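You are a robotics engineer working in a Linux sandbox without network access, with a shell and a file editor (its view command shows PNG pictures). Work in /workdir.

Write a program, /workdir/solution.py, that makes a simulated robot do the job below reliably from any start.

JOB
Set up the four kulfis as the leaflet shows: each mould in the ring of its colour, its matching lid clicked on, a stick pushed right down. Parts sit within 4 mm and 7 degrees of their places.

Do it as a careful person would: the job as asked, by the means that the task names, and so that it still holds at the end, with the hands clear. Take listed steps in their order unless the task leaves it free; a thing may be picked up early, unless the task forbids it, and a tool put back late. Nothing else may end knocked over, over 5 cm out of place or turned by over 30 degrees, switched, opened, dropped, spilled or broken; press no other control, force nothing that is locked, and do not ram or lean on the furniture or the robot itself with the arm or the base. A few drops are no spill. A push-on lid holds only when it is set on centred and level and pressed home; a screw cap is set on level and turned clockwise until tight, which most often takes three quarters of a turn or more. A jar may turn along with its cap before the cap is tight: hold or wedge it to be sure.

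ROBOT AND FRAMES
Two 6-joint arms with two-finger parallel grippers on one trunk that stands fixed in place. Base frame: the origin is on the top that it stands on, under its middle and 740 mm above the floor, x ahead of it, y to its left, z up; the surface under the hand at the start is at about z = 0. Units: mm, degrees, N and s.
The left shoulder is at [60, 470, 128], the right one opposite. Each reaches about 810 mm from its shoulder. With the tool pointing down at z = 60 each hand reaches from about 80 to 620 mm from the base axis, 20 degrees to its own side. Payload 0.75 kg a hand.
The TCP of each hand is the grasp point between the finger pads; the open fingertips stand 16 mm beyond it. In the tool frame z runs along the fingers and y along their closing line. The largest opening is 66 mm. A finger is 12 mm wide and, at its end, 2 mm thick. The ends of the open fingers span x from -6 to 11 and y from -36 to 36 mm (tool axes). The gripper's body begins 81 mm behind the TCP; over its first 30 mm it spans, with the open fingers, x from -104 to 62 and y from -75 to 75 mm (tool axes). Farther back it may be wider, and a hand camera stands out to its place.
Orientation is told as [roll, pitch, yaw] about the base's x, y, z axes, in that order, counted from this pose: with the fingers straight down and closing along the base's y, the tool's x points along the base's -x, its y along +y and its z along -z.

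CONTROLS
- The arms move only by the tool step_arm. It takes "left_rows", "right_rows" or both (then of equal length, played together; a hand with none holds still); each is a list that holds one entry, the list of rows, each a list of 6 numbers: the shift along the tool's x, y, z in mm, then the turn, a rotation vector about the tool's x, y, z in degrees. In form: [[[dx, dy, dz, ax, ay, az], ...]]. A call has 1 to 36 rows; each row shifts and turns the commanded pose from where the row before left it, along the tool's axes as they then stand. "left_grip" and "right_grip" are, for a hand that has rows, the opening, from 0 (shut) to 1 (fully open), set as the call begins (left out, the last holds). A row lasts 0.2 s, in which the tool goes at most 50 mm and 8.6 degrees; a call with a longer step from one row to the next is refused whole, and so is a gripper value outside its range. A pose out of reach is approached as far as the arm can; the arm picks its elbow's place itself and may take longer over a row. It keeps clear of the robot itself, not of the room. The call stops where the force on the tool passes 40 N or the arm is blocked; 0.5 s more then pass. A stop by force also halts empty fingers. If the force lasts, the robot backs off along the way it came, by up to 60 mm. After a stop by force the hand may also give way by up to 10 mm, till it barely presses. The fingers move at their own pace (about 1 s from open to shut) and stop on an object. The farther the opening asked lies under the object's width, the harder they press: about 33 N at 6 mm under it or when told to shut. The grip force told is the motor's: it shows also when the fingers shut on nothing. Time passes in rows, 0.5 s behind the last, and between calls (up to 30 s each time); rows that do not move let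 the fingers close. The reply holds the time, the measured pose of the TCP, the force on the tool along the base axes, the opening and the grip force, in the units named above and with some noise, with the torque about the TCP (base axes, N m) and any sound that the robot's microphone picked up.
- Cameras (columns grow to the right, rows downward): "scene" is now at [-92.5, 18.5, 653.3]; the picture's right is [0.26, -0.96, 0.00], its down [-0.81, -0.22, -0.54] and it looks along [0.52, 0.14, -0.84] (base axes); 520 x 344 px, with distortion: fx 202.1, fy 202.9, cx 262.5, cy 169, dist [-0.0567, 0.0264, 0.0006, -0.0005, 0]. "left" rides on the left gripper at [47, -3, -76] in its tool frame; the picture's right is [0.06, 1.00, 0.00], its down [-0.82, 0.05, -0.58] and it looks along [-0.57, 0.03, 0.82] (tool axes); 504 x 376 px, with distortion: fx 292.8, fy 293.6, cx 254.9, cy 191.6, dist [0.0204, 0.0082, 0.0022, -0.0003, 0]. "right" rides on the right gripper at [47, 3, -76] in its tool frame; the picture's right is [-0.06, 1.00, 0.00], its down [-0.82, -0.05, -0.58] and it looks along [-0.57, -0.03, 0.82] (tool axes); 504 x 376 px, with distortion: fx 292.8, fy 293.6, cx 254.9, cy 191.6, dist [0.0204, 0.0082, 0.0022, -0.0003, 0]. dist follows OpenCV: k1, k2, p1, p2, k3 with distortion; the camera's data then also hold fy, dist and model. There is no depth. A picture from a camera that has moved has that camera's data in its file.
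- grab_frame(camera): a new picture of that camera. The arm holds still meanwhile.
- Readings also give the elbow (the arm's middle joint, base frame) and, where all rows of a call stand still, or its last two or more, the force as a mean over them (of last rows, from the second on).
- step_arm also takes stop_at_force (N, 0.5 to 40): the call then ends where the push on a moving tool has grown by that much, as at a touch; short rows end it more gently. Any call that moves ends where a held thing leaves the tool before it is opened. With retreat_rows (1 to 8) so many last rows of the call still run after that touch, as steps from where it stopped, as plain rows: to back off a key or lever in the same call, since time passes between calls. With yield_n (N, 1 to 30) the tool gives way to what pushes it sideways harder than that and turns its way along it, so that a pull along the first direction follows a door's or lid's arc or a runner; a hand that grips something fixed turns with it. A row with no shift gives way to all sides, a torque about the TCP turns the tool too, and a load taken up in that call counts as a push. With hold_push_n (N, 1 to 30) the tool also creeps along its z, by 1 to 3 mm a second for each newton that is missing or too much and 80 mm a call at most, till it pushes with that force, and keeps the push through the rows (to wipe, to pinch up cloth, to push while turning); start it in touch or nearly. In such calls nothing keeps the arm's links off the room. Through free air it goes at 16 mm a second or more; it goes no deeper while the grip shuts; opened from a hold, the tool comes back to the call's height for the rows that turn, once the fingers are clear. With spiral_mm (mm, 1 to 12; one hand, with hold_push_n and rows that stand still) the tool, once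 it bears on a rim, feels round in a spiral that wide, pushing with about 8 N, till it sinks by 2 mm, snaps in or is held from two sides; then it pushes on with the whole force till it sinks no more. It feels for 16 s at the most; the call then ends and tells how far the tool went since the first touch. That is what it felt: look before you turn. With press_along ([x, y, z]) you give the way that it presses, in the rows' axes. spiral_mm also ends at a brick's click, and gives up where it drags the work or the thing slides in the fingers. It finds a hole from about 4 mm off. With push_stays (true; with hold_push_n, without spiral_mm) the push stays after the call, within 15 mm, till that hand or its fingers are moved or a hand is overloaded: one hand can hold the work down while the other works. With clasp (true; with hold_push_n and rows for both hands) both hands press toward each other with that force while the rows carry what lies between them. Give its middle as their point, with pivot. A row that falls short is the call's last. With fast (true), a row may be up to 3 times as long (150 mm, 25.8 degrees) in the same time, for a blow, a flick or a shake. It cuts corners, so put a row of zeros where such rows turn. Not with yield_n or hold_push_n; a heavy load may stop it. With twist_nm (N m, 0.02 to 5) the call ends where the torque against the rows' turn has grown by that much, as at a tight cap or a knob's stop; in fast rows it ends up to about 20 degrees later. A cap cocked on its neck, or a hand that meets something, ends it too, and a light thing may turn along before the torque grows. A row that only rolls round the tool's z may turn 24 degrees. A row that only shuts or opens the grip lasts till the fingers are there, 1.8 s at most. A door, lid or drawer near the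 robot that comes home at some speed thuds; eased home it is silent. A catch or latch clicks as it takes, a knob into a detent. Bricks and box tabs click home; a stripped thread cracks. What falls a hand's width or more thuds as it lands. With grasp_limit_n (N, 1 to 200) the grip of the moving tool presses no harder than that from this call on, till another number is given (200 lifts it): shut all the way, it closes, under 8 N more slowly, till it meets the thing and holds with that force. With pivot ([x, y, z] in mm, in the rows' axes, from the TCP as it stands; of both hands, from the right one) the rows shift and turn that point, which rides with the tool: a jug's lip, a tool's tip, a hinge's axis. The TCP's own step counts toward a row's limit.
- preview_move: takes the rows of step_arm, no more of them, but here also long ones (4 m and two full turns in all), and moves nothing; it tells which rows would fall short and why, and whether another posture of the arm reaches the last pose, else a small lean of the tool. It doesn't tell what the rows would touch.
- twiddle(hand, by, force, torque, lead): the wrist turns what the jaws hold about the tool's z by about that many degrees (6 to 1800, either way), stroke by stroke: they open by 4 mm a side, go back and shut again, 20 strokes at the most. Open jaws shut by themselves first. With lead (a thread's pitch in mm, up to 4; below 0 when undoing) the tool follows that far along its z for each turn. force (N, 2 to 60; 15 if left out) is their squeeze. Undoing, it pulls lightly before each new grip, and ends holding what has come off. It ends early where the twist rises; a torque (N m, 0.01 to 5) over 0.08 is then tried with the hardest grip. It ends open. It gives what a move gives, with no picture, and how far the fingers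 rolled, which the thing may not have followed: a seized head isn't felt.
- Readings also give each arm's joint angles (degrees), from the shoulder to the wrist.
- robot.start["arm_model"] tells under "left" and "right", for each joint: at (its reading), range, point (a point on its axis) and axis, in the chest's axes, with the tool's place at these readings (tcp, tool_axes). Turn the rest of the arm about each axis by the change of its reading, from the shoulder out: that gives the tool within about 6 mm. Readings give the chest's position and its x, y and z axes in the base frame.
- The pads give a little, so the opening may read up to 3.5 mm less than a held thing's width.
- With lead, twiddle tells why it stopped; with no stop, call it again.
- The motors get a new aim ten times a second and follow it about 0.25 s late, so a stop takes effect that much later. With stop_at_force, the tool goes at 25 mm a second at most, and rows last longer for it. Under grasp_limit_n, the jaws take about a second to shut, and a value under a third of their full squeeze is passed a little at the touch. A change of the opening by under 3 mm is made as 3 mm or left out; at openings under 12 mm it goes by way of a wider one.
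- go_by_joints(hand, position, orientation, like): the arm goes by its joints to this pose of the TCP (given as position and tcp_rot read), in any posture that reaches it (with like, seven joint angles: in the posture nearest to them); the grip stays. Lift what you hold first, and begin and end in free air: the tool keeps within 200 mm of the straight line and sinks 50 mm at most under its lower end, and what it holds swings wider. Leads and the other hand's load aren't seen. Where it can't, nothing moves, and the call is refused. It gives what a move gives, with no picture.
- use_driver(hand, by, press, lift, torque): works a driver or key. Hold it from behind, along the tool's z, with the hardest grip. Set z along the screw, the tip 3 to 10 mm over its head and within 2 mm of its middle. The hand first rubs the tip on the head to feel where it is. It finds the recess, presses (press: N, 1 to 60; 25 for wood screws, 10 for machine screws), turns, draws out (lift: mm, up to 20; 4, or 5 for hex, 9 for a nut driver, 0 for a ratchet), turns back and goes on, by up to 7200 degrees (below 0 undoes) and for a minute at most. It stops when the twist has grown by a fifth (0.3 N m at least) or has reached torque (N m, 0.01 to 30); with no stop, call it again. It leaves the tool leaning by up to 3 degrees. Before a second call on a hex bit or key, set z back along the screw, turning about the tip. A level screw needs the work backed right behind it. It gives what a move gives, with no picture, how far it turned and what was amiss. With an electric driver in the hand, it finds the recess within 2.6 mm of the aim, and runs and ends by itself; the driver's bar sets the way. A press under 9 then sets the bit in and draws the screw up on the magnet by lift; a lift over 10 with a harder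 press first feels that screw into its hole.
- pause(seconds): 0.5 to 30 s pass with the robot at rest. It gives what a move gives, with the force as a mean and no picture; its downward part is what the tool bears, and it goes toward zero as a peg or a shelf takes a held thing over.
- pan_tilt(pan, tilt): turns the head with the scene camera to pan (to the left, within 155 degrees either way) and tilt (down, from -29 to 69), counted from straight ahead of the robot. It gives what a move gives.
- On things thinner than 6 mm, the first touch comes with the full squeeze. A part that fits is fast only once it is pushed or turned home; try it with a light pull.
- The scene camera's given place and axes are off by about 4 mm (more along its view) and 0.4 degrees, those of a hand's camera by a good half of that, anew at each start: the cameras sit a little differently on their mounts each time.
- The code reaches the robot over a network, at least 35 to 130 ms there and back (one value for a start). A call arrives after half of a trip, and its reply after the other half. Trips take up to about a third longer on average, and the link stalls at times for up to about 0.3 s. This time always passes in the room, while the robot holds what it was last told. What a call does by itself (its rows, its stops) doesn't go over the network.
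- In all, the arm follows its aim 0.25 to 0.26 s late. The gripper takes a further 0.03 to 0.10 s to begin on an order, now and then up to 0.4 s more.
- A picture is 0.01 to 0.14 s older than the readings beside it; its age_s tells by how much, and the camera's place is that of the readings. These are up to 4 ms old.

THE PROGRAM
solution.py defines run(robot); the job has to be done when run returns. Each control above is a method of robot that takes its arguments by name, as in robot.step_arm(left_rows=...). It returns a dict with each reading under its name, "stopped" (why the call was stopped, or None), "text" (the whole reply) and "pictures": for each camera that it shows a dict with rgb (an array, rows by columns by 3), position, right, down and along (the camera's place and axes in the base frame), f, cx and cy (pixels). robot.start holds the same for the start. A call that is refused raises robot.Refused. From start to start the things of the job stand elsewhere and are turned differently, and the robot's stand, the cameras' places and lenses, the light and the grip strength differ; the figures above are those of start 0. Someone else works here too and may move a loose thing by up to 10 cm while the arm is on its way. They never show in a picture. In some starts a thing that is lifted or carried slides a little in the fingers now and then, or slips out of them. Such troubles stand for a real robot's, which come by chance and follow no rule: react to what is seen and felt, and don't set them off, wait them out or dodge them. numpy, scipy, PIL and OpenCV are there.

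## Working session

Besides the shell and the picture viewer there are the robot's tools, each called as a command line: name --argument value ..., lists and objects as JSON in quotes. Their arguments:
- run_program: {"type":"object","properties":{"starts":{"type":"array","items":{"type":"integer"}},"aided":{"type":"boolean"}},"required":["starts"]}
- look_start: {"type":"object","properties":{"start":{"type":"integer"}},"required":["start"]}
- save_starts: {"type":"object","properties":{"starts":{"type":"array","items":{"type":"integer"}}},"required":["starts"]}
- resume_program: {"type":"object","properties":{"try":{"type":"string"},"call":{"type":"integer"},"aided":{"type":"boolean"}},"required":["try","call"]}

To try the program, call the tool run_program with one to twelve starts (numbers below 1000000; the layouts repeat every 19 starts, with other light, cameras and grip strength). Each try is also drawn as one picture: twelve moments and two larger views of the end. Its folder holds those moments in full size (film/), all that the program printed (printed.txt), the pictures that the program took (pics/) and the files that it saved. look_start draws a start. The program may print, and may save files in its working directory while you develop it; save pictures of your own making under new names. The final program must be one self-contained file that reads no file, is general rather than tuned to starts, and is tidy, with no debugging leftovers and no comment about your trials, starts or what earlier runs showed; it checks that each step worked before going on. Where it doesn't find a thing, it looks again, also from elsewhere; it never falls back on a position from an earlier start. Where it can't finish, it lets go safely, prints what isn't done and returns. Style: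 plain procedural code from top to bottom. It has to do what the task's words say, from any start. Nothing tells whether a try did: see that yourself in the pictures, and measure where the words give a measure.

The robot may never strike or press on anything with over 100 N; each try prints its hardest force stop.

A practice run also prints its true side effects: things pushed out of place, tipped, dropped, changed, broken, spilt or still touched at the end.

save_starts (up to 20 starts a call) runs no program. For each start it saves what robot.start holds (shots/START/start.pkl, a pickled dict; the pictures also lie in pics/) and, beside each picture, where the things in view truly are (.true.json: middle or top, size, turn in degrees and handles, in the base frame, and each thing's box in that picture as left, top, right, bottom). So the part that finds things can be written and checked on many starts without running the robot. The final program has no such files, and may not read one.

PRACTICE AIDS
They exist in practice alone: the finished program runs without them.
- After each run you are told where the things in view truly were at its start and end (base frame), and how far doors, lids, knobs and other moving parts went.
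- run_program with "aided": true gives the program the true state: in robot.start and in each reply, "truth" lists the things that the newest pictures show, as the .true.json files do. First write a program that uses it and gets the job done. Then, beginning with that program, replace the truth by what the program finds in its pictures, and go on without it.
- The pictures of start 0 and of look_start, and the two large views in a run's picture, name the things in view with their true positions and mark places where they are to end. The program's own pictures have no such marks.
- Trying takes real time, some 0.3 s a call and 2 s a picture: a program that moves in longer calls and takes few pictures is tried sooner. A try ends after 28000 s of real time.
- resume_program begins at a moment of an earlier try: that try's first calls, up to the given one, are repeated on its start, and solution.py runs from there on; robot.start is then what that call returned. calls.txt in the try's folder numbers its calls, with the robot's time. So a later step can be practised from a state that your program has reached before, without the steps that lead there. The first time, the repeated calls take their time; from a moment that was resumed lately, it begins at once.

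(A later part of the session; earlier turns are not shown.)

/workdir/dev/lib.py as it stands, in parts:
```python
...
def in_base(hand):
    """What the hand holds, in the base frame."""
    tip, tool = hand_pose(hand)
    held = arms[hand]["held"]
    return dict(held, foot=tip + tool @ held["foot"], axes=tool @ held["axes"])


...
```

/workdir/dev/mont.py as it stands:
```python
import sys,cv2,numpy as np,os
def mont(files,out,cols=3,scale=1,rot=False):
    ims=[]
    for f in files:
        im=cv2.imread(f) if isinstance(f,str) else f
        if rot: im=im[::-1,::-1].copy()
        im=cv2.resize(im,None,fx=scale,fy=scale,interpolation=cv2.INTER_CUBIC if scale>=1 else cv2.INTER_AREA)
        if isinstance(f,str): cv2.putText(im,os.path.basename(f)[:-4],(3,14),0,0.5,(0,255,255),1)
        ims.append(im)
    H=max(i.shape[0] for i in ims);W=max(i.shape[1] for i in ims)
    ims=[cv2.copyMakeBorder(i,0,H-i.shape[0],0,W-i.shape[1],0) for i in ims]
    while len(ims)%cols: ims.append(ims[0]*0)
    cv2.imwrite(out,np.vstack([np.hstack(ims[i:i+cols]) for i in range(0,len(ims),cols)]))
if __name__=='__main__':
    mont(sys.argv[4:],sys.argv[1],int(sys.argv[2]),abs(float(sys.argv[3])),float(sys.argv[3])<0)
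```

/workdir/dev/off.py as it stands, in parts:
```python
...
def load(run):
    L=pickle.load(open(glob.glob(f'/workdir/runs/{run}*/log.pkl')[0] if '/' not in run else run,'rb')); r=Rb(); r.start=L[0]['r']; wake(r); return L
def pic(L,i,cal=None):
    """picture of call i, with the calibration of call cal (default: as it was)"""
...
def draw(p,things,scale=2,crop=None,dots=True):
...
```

```bash
cd /workdir && tail -n 6 runs/011_start7/log.txt | cut -c1-250; echo; awk '/===== .*lid/{f=1} f' runs/011_start9/log.txt | cut -c1-190 | sed 's/  */ /g; s/(.stick., //g; s/np.float64//g'
```

```text
#84 t154 route (np.float64(0.000185376059390922), 'left', np.float64(0.0)) True
#88 t158   pick look 50.0 [-0.22  0.55  1.07] 0.14324965693912775 0.7692307692307693 78
#90 t160   pick look 18.0 [-0.09  0.04 -0.57] 0.22016208060421774 0.6904761904761905 118
#94 t165   gripped 45.2 [1.7  0.   0.77] 0.5059638312445263
   !! #96 step_arm stopped in row 10 (left hand): the held thing left the tool; the commanded pose is now the measured one {'heard': 'thud', 'stopped in row 10 (left hand)': 'the held thing left the tool; the commanded pose is now the measured one'}
#96 t170 no line up

#113 t210 ===== ('lid', 'green')
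#117 t218 route ((0.22144697352630924), 'right', (20.0)) True
#121 t225 pick look 50.0 [0.08 0.32 0.54] 0.18153658188514576 0.875 129
#123 t226 pick look 18.0 [-0.4 0.2 -0.05] 0.1408591251628904 0.7321428571428571 121
#127 t231 gripped 15.5 [-0.91 0. -0.7 ] 0.34670047605832377
#131 t242 target [ 0.61 -1.53 -1.12] 0.8067226890756303 91 sight [-0.66 -0.71 -0.26] 205.54355087377672
#131 t242 held [-3.24 -0.07 0.94] [-0.37 -1.38 0.12] 0.8333333333333334 88
#131 t242 joint [-3.49 -0.14 0.98] [-0.39 -1.45 0.13] 0.8260869565217391 [0.87 0.27 0.16 0.54 0.34 1.43]
#134 t252 target [ 1.1 -0.96 0.22] 0.7898550724637681 94 sight [-0.53 -0.58 -0.62] 288.39710395006716
#134 t252 held [-0.67 -0.85 2.47] [-0. 13.81 -0. ] 0.6486486486486487 102
#134 t252 joint [-1.14 -0.73 2.13] [-0.54 14.02 0.25] 0.4557823129251701 [0.45 0.15 0.16 0.96 0.81 1.31]
#134 t252 lined foot [ 0.44 0.82 98.29] tilt 14.0 F [-0.1 0.12 0.73] gap 15.5 lead [-0.3 -0.43 -0.99 -0.18 0.3 ]
#135 t254 low foot [-1.97 1.71 91.61] tilt 0.3 F [ 2.9 4. -1. ] gap 15.5 lead [ 0. -2.19 -0.27 -0.12 -0.28]
#136 t254 settled foot [-0.17 0.38 91.41] tilt 0.4 F [2.1 4.1 0.3] gap 15.5 lead [-0.37 -2.01 -0.64 -0.39 0.25]
#137 t254 {('lid', 'green'): ([325.0, 21.0, 102.0], 13)}
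#138 t256 z88 foot [ 0.91 -1.77 88.65] tilt 0.3 F [-1.3 -0.1 1.2] gap 15.5 lead [ 0.01 -0.39 -1.03 0.02 0.23]
#139 t257 z86 foot [ 1.39 0.03 89.56] tilt 0.5 F [-0.4 -1. 0. ] gap 15.5 lead [ 0. -0.33 -1.26 0.15 0.22]
#140 t258 z84 foot [ 0.85 -0.93 84.48] tilt 0.1 F [-0.2 -1.1 0.4] gap 15.5 lead [ 0.01 -0.52 -0.76 -0.08 0.19]
#141 t259 z82 foot [ 0.37 0.06 83.58] tilt 0.1 F [ 1.1 -0.7 1.5] gap 15.5 lead [ 0.09 -0.57 -0.54 0.08 -0.09]
#142 t260 z80 foot [ 0.95 0.85 82.88] tilt 0.5 F [-0.1 -0.1 2.8] gap 15.5 lead [-0.18 -0.46 -0.47 -0.04 0.29]
#143 t261 z78 foot [ 1.28 1.19 82.81] tilt 0.6 F [ 0. -2.2 4.2] gap 15.5 lead [-0.07 -0.36 -0.27 -0.1 0.11]
#144 t263 z76 foot [ 2.02 3. 82.76] tilt 1.2 F [ 0.2 -0.6 6.8] gap 14.9 lead [-0.15 -0.3 -0.24 0.19 0.58]
#145 t263 {('lid', 'green'): ([327.0, 23.0, 93.0], 9)}
#146 t264 f4 foot [ 1.14 1.56 82.91] tilt 0.6 F [0.63 2.17 3.54] gap 14.9 lead [-0.19 -0.92 -0.8 0.13 1.26]
#147 t266 f8 foot [ 0.29 0.34 82.98] tilt 0.2 F [0.3 0.99 4.11] gap 14.9 lead [-0.22 -0.4 -0.34 0.16 0.82]
#148 t267 f12 foot [ 0.34 0.28 82.88] tilt 0.1 F [0.72 1.23 9.17] gap 14.9 lead [-0.14 0.11 -0.11 -0.14 1.14]
#149 t268 f16 foot [ 0.28 0.1 82.74] tilt 0.2 F [ 0.69 2.19 10.2 ] gap 14.9 lead [-0.13 0.54 0.33 -0.16 1.12]
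#150 t270 f20 foot [ 0.72 0.95 82.37] tilt 0.1 F [ 0.06 0.41 14.84] gap 14.9 lead [-0.13 0.9 0.71 -0.12 1.53]
#151 t271 f24 foot [ 0.64 0.6 82.11] tilt 0.4 F [-0.5 -0.37 18.55] gap 14.9 lead [-0.22 1.34 1.11 0.25 1.53]
#152 t273 f28 foot [ 0.36 0.66 81.92] tilt 0.3 F [ 1.05 2.61 21.41] gap 14.9 lead [-0.15 1.85 1.32 -0.1 1.88]
#153 t274 f32 foot [ 0.3 0.27 81.29] tilt 0.4 F [ 0.39 1.84 22.75] gap 14.9 lead [-0.21 2.32 1.55 0.19 2.11]
#154 t274 {('lid', 'green'): ([326.0, 21.0, 93.0], 12)}
#155 t276 eased foot [ 0.37 0.59 81.91] tilt 0.4 F [0. 0.7 1.8] gap 14.9 lead [-0.19 -1.34 -0.93 -0.07 0.27]
#158 t278 released {('lid', 'green'): ([329.0, 26.0, 91.0], 0)}
#158 t278 ===== ('lid', 'pink')
#162 t287 route ((0.9983434486715698), 'right', (30.0)) True
#166 t293 pick look 50.0 [ 0.5 0.29 -0.59] 0.1804330550113078 0.8870967741935484 131
#168 t294 pick look 18.0 [-0.03 0.03 0.17] 0.28360308498155257 0.8324324324324325 131
#172 t299 gripped 14.9 [ 0.26 0. -0.3 ] 0.3666861471157227
#176 t309 target [ 0.43 2.2 -0.08] 0.7142857142857143 100 sight [-0.33 -0.91 -0.25] 176.32383366213008
#176 t309 held [-1.46 -0.83 0.65] [ 0.07 -0.71 -0.04] 0.648936170212766 58
#176 t309 joint [-1.51 -0.82 0.68] [ 0.08 -0.75 -0.05] 0.6559139784946236 [0.76 0.2 0.32 0.83 0.55 1.32]
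#179 t316 target [0.31 1.99 0.26] 0.5579710144927537 94 sight [-0.06 -0.78 -0.62] 240.8258502977533
#179 t316 held [ 1.85 0.36 -0.88] [-0.27 0.23 0.15] 0.7786885245901639 78
#179 t316 joint [ 2.32 0.15 -0.85] [-0.28 0.42 0.16] 0.7216981132075472 [0.26 0.11 0.11 0.8 0.38 1.31]
#179 t316 lined foot [ -1.29 -1.89 100.64] tilt 0.5 F [ 0.1 -0.03 1.31] gap 14.9 lead [-0.4 -0.71 -0.85 -0.04 0.3 ]
#180 t318 low foot [ 1.25 -0.27 93.27] tilt 0.7 F [0.7 0.4 1.8] gap 14.9 lead [-0.1 -0.44 -1.42 -0.2 0.96]
#184 t321 settled foot [-0.02 0.89 92.37] tilt 0.1 F [-3.6 -4.6 -1.6] gap 14.9 lead [-0.34 -0.89 -1.91 0.14 0.78]
#185 t321 {('lid', 'pink'): ([383.0, 76.0, 103.0], 0)}
#186 t322 z88 foot [ 0.15 1.27 90.78] tilt 0.3 F [0.7 1.3 0.7] gap 14.9 lead [-0.25 -1.48 -0.84 -0.02 0.45]
#187 t324 z86 foot [ 0.3 0.94 88.78] tilt 0.3 F [0.4 2.1 0.4] gap 14.9 lead [-0.26 -0.98 -0.94 0.05 0.49]
#188 t324 z84 foot [-0.06 0.23 84.77] tilt 0.1 F [-1.6 -3.4 0. ] gap 14.9 lead [-0.24 -0.69 -1.21 0.09 0.59]
#189 t325 z82 foot [-0.18 -0.09 82.76] tilt 0.1 F [-1.1 -2.4 0.2] gap 14.9 lead [-0.31 -0.74 -0.99 0.26 0.25]
#190 t326 z80 foot [ 0.18 1.07 83.18] tilt 0.2 F [0.2 1.6 1.6] gap 14.9 lead [-0.41 -1.11 -0.69 0.21 0.22]
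#191 t327 z78 foot [ 0.37 1.34 83.18] tilt 0.3 F [-0.3 0.8 1. ] gap 14.9 lead [-0.27 -1.04 -0.46 0.05 0.02]
#192 t327 {('lid', 'pink'): ([384.0, 77.0, 94.0], 0)}
#193 t329 f4 foot [ 0.14 1.2 82.28] tilt 0.2 F [1.48 2.57 0.55] gap 14.9 lead [-0.21 -1.11 -1.36 0.01 1.28]
#194 t330 f8 foot [-0.94 -1.25 80.55] tilt 0.5 F [ 0.23 -0.34 1.91] gap 14.9 lead [-0.19 -0.52 -1.23 0.06 0.93]
#195 t332 f12 foot [-0.84 -1.15 80.35] tilt 0.5 F [0.65 0.32 4.66] gap 14.9 lead [-0.19 -0.01 -0.93 0.06 1.15]
#196 t333 f16 foot [-0.89 -1.24 80.15] tilt 0.6 F [-1.48 -3.02 8.94] gap 14.9 lead [-0.25 0.49 -0.55 0.28 1.24]
 !! #197 step_arm None {'heard': 'snap'}
#197 t334 f20 foot [-0.86 -1.06 79.15] tilt 0.7 F [-0.74 -2.24 12.56] gap 14.9 lead [-0.24 0.89 -0.16 0.21 1.4 ]
#198 t336 f24 foot [-0.79 -1. 79.05] tilt 0.8 F [-1.26 -2.77 15.86] gap 14.9 lead [-0.23 1.34 0.33 0.2 1.44]
#199 t337 f28 foot [-0.53 -0.62 79.05] tilt 0.6 F [ 0.08 0.31 19.52] gap 14.9 lead [-0.23 1.95 0.43 0.21 1.98]
#200 t339 f32 foot [-1.07 -0.96 78.05] tilt 0.8 F [-0.96 -1.41 21.54] gap 14.9 lead [-0.19 2.46 0.67 -0. 2.1 ]
#201 t339 {('lid', 'pink'): ([383.0, 75.0, 90.0], 0)}
#202 t340 eased foot [-1.07 -0.85 78.35] tilt 0.8 F [-0.2 0.6 -0.5] gap 14.9 lead [-0.18 -1.55 -1.55 0.04 0.64]
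#205 t343 released {('lid', 'pink'): ([383.0, 75.0, 90.0], 0)}
#205 t343 ===== 0)
#209 t352 route ((0.1614369878493855), 'right', (20.0)) True
#213 t356 pick look 50.0 [-0.42 -0.17 1.64] 0.11604020569263764 0.9833333333333333 60
#215 t358 pick look 18.0 [-0.81 -0.04 0.65] 0.498655462361911 1.0 61
#221 t365 gripped 4.6 [-0.05 0. 0.54] 0.045265749342832305
#225 t376 target [ 0.4 -0.22 2.71] 0.7630057803468208 126 sight [-0.66 -0.71 -0.25] 179.65696387056238
#225 t376 held [-2.3 -1.77 1.94] [-0.19 0.51 0.07] 1.0 64
#225 t376 joint [-2.54 -1.83 1.97] [-0.28 1. 0.1 ] 1.0 [2.07 0.49 0.73 0.75 2.41 1.41]
#228 t383 target [-0.77 -1.36 2.39] 0.8743455497382199 135 sight [-0.21 -0.95 -0.24] 244.26825635494814
#228 t383 held [ 5.09 0.62 -1.31] [ 0.44 0.18 -0.17] 1.0 65
#228 t383 joint [ 4.16 0.94 -0.78] [ 0.18 -0.72 -0.07] 1.0 [0.24 0.06 0.22 0.53 0.4 1.41]
#228 t383 lined foot [ -3.84 -2.13 114.32] tilt 1.2 F [2.5 4.37 1.48] gap 4.6 lead [ 0.08 -1.83 -0.85 -0.45 0.18]
#229 t385 low foot [ -1.03 1.33 103.95] tilt 0.7 F [-3. -4.7 -2.5] gap 4.6 lead [-0.26 -0.04 -2.85 -0.42 1.47]
#233 t388 settled foot [ -0.51 -0.02 102.73] tilt 0.0 F [1. 2.4 0.8] gap 4.6 lead [-0.48 -1.29 -1.41 0.15 0.47]
#234 t388 {0): ([490.0, -195.0, 67.0], 0), 1): ([490.0, -235.0, 67.0], 0), 2): ([490.0, -275.0, 67.0], 0), 3): ([329.0, 26.0, 164.0], 0)}
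#235 t390 z98 foot [ 0.51 1.52 99.64] tilt 0.2 F [2.8 6.1 2.4] gap 4.6 lead [-0.36 -1.98 -0.75 0.12 0.24]
#236 t391 z95 foot [ 0.51 1.87 95.63] tilt 0.3 F [3.5 5.4 2.3] gap 4.6 lead [-0.36 -1.86 -1.17 0.15 0.64]
#237 t392 z92 foot [ 0.65 1.74 93.33] tilt 0.4 F [3.4 5.5 1.7] gap 4.6 lead [-0.3 -1.7 -1.32 -0. 0.75]
#238 t393 z89 foot [ 0.5 1.15 90.52] tilt 0.3 F [ 0.6 0.7 -0.6] gap 4.6 lead [-0.19 -1.39 -1.26 -0.01 0.58]
#239 t394 z86 foot [ 0.13 1.16 86.82] tilt 0.2 F [1.8 5. 2.1] gap 4.6 lead [-0.23 -1.41 -1.26 -0.04 0.55]
#240 t395 z83 foot [ 0.12 1.03 81.31] tilt 0.2 F [2.9 5.9 0.9] gap 4.6 lead [-0.19 -1.61 -1.9 -0.13 1.09]
#241 t396 z72 foot [ 1.57 3.39 76.63] tilt 0.7 F [0.5 3. 1.4] gap 4.6 lead [-0.18 -1.42 -0.59 -0.07 0.42]
#242 t398 z64 foot [ 0.74 2.14 64.01] tilt 0.3 F [2. 3.3 0.5] gap 4.6 lead [-0.17 -1.39 -1.23 -0.11 0.75]
#243 t399 z56 foot [ 0.64 2. 55.31] tilt 0.3 F [2.6 4.5 0.4] gap 4.6 lead [-0.17 -1.75 -1.43 -0.13 0.91]
#244 t401 z48 foot [ 0.76 2.25 49.61] tilt 0.4 F [2.3 3. 1.4] gap 4.6 lead [-0.18 -1.39 -1.14 -0.12 0.64]
#245 t402 z40 foot [ 1.13 3.65 44.33] tilt 0.7 F [1.3 2. 1.9] gap 4.6 lead [-0.18 -0.9 -0.83 -0.19 0.55]
#246 t404 z32 foot [ 1.5 2.92 36.33] tilt 0.7 F [-0.5 1.1 1.6] gap 4.6 lead [-0.14 -0.51 -1.03 -0.15 0.63]
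#247 t405 z24 foot [ 0.85 2.6 25.73] tilt 0.6 F [0.1 1.1 0.3] gap 4.6 lead [-0.11 -0.22 -1.48 -0.23 1. ]
#248 t407 z16 foot [ 1.43 3.1 17.54] tilt 0.5 F [0.2 0.5 1.1] gap 4.6 lead [-0.13 -0.36 -1.02 -0.16 0.72]
#249 t408 z8 foot [ 2.94 5.78 15.68] tilt 1.3 F [-0.3 0.5 6.3] gap 4.6 lead [-0.11 -0.46 -0.75 -0.2 0.82]
#250 t408 {0): ([490.0, -195.0, 67.0], 0), 1): ([490.0, -235.0, 67.0], 0), 2): ([490.0, -275.0, 67.0], 0), 3): ([330.0, 29.0, 77.0], 0)}
#251 t410 f4 foot [ 0.4 0.86 15.73] tilt 0.2 F [-1.19 -2.22 1.62] gap 4.6 lead [-0.14 -0.45 -1.67 -0.1 1.07]
#252 t411 f8 foot [ 0.03 1.07 15.73] tilt 0.2 F [-0.28 -0.73 4.85] gap 4.6 lead [-0.13 0.05 -1.44 -0.21 1.23]
#253 t413 f12 foot [-0.18 0.72 15.63] tilt 0.2 F [-1.53 -2.81 7.77] gap 4.6 lead [-0.12 0.41 -0.93 -0.22 1.07]
#254 t414 f16 foot [ 0.03 1.3 15.63] tilt 0.2 F [-0.99 -2.3 11.57] gap 4.6 lead [-0.14 0.89 -0.67 -0.2 1.34]
#255 t415 f20 foot [-0.19 0.74 14.23] tilt 0.2 F [-0.65 -1.45 14.47] gap 4.6 lead [-0.12 1.26 -0.42 -0.21 1.44]
#256 t417 f24 foot [-0.66 -0.71 8.94] tilt 0.7 F [-0.05 0.72 15.39] gap 4.6 lead [-0.14 1.24 -0.18 -0.12 1.52]
#257 t418 f28 foot [-1.4 -1.79 4.86] tilt 1.2 F [ 0.78 1.49 16.28] gap 4.6 lead [-0.14 1.31 0.08 -0.13 1.55]
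#258 t420 f32 foot [-2.37 -3.75 0.58] tilt 1.8 F [ 1.15 2.33 17.54] gap 4.6 lead [-0.16 1.45 0.21 -0.08 1.54]
#259 t420 {0): ([490.0, -195.0, 67.0], 0), 1): ([490.0, -235.0, 67.0], 0), 2): ([490.0, -275.0, 67.0], 0), 3): ([329.0, 27.0, 77.0], 2)}
#260 t421 eased foot [-2.49 -3.44 2.38] tilt 1.8 F [-0.9 -4.1 -1.2] gap 4.6 lead [-0.23 -0.95 -1.58 0.05 0.36]
#263 t425 released {0): ([490.0, -195.0, 67.0], 0), 1): ([490.0, -235.0, 67.0], 0), 2): ([490.0, -275.0, 67.0], 0), 3): ([330.0, 29.0, 77.0], 0)}
#263 t425 ===== 1)
#267 t435 route ((1.3306134516508423), 'right', (40.0)) True
#271 t441 pick look 50.0 [-0.9 1.16 0.34] 0.25138924332934365 0.9545454545454546 44
#273 t442 pick look 18.0 [-0.59 -0.49 0.67] 0.3748760202379476 0.9583333333333334 48
#279 t449 gripped 4.3 [-2.62 0. 1.55] 0.48652918883546953
#283 t460 target [0.41 1.36 1.83] 0.834319526627219 124 sight [-0.55 -0.8 -0.25] 177.58941335404492
#283 t460 held [-4.05 -2.35 3.32] [ 0.22 -1.06 -0.18] 0.9682539682539683 63
#283 t460 joint [-5.44 -2.43 4.07] [ 0.25 -1.23 -0.2 ] 0.9841269841269841 [1.97 0.12 1.25 0.94 2.61 1.18]
#286 t465 target [-1.03 1.8 1.9 ] 0.8219895287958116 135 sight [ 0.19 -0.95 -0.24] 242.2109873577386
#286 t465 held [ 7.62 0.16 -4.68] [ 0.1 1.09 -0.09] 0.9846153846153847 65
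#286 t465 joint [ 7.72 0.34 -4.2 ] [-0.08 0.8 0.06] 0.9846153846153847 [0.18 0.08 0.19 0.95 0.3 1.17]
#286 t465 lined foot [ -2.2 -10.71 112.95] tilt 0.4 F [2.71 4.95 1.14] gap 4.6 lead [-0.28 -1.2 -2.49 0.33 1.41]
#287 t467 low foot [ 2.59 -3.7 106.52] tilt 0.4 F [-3.1 -5. -1.6] gap 4.6 lead [-0.2 -0.25 -2.15 0.3 0.31]
#291 t470 settled foot [ -0.18 1. 101.26] tilt 0.2 F [ 1.5 2.5 -0.5] gap 4.6 lead [-0.29 -1.15 -2.49 0.08 1.16]
#292 t470 {0): ([490.0, -195.0, 67.0], 0), 1): ([490.0, -235.0, 67.0], 0), 2): ([383.0, 76.0, 161.0], 0), 3): ([330.0, 29.0, 77.0], 0)}
#293 t472 z98 foot [-1.89 -0.41 95.03] tilt 0.4 F [2.3 3.4 0.7] gap 4.6 lead [-0.19 -1.26 -1.92 -0.32 0.96]
#294 t473 z95 foot [-0.77 -0.69 94.73] tilt 0.2 F [4.1 5.2 1.2] gap 4.6 lead [-0.19 -1.79 -1.45 -0.16 0.58]
#295 t474 z92 foot [-0.76 -0.84 93.34] tilt 0.1 F [3.7 4.6 1.4] gap 4.6 lead [-0.18 -1.52 -1.43 -0.08 0.52]
#296 t475 z89 foot [-0.33 -0.29 88.94] tilt 0.0 F [-0.2 0.7 -0.1] gap 4.6 lead [-0.15 -0.54 -1.67 -0.06 0.9 ]
#297 t476 z86 foot [-0.43 -0.1 87.24] tilt 0.0 F [ 0.9 1.8 -0.3] gap 4.6 lead [-0.16 -0.75 -1.36 -0.04 0.63]
#298 t477 z83 foot [-0.56 -0.13 85.34] tilt 0.1 F [1. 2.7 1.2] gap 4.6 lead [-0.17 -0.84 -1.2 -0.08 0.43]
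#299 t479 z72 foot [-0.01 0.66 75.56] tilt 0.2 F [0.6 1.2 1.4] gap 4.6 lead [-0.14 -0.69 -1.09 -0.06 0.5 ]
#300 t480 z64 foot [-0.08 0.41 67.26] tilt 0.2 F [0.2 1.3 1.6] gap 4.6 lead [-0.14 -0.52 -1.27 -0.04 0.61]
#301 t482 z56 foot [ 0.1 1.07 58.88] tilt 0.3 F [ 0. -1.5 0.4] gap 4.6 lead [-0.15 -0.33 -1.32 -0.13 0.8 ]
#302 t484 z48 foot [-0.21 0.96 49.07] tilt 0.1 F [-1.2 -0.6 1.6] gap 4.6 lead [-0.15 -0.38 -1.27 -0.21 0.73]
#303 t485 z40 foot [ 0.39 0.54 43.99] tilt 0.2 F [0.5 0.5 1.2] gap 4.6 lead [-0.13 -0.51 -1.09 -0.11 0.45]
#304 t487 z32 foot [ 0.41 1.34 34.21] tilt 0.3 F [-0.6 -0.3 1.8] gap 4.6 lead [-0.14 -0.28 -1.3 -0.09 0.87]
#305 t488 z24 foot [ 0.44 1.02 25.01] tilt 0.2 F [ 0.6 -0.6 2.7] gap 4.6 lead [-0.14 -0.36 -1.35 -0.1 0.9 ]
#306 t489 z16 foot [ 1.06 2.04 17.53] tilt 0.3 F [-0.4 0.8 1.6] gap 4.6 lead [-0.1 -0.5 -1.06 -0.16 0.84]
#307 t491 z8 foot [ 2.75 3.8 16.98] tilt 0.8 F [-0.2 -1.8 5.7] gap 4.6 lead [-0.08 -0.45 -0.33 0. 0.33]
#308 t491 {0): ([490.0, -195.0, 67.0], 0), 1): ([490.0, -235.0, 67.0], 0), 2): ([384.0, 77.0, 77.0], 1), 3): ([330.0, 29.0, 77.0], 0)}
#309 t492 f4 foot [ 0.55 -0.82 16.78] tilt 0.4 F [-0.68 -1.84 1.69] gap 4.6 lead [-0.1 -0.86 -0.97 0.15 0.54]
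#310 t494 f8 foot [ 0.32 -0.73 16.68] tilt 0.4 F [-0.31 -1.62 4.91] gap 4.6 lead [-0.07 -0.3 -0.73 -0.03 0.85]
#311 t495 f12 foot [ 0.41 -0.54 16.68] tilt 0.4 F [-0.13 -0.61 8.1 ] gap 4.6 lead [-0.1 0.22 -0.36 0.09 1.12]
#312 t497 f16 foot [ 0.62 -0.17 16.69] tilt 0.3 F [-0.31 -0.88 11.05] gap 4.6 lead [-0.1 0.78 -0.13 0.09 1.56]
#313 t498 f20 foot [ 0.61 -0.34 16.58] tilt 0.4 F [-0.49 -1.42 14.62] gap 4.6 lead [-0.11 1.28 0.29 0.2 1.7 ]
#314 t499 f24 foot [-0.11 -0.94 16.47] tilt 0.7 F [-0.77 -2.19 17.53] gap 4.6 lead [-0.1 1.75 0.85 -0. 1.53]
#315 t501 f28 foot [-0.21 -0.74 15.67] tilt 0.7 F [-0.15 -1.29 20.52] gap 4.6 lead [-0.12 2.25 1.07 0.01 1.93]
#316 t502 f32 foot [-1.24 -4.71 2.46] tilt 2.0 F [ 1.85 2.02 19.49] gap 4.6 lead [ 0.01 1.83 1.01 -0. 2.25]
#317 t502 {0): ([490.0, -195.0, 67.0], 0), 1): ([490.0, -235.0, 67.0], 0), 2): ([383.0, 74.0, 76.0], 0), 3): ([330.0, 29.0, 77.0], 0)}
#318 t504 eased foot [-0.96 -4.09 5.86] tilt 2.0 F [-0.2 -0.2 0.8] gap 4.6 lead [-0.14 -1.11 -1.3 0. 0.37]
#321 t507 released {0): ([490.0, -195.0, 67.0], 0), 1): ([490.0, -235.0, 67.0], 0), 2): ([383.0, 75.0, 77.0], 0), 3): ([330.0, 29.0, 77.0], 0)}
```

```bash
cd /workdir && cat > /tmp/d2.py <<'E'
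from off import *
ims=[]
L=load('011_start9')
for i in (131,134,176,179,225,228):
    p=pic(L,i); h='right'; t=in_base(h); ims.append(draw(p,[t],2.2,70,dots=False))
top=np.hstack(ims); print(top.shape)
f=sorted(glob.glob('runs/011_start7/film/*'))[-1]; print(f); im=cv2.imread(f); im=cv2.resize(im,None,fx=500/im.shape[0],fy=500/im.shape[0])
cv2.imwrite('v/d2.png',np.vstack([top,cv2.copyMakeBorder(im,0,0,0,top.shape[1]-im.shape[1],0)]))
E
./py /tmp/d2.py; ls runs/011_start7/film
```

```text
(308, 1848, 3)
runs/011_start7/film/11_170s.png
00_0s.png
01_6s.png
02_28s.png
03_44s.png
04_57s.png
05_69s.png
06_90s.png
07_102s.png
08_114s.png
09_132s.png
10_158s.png
11_170s.png
```

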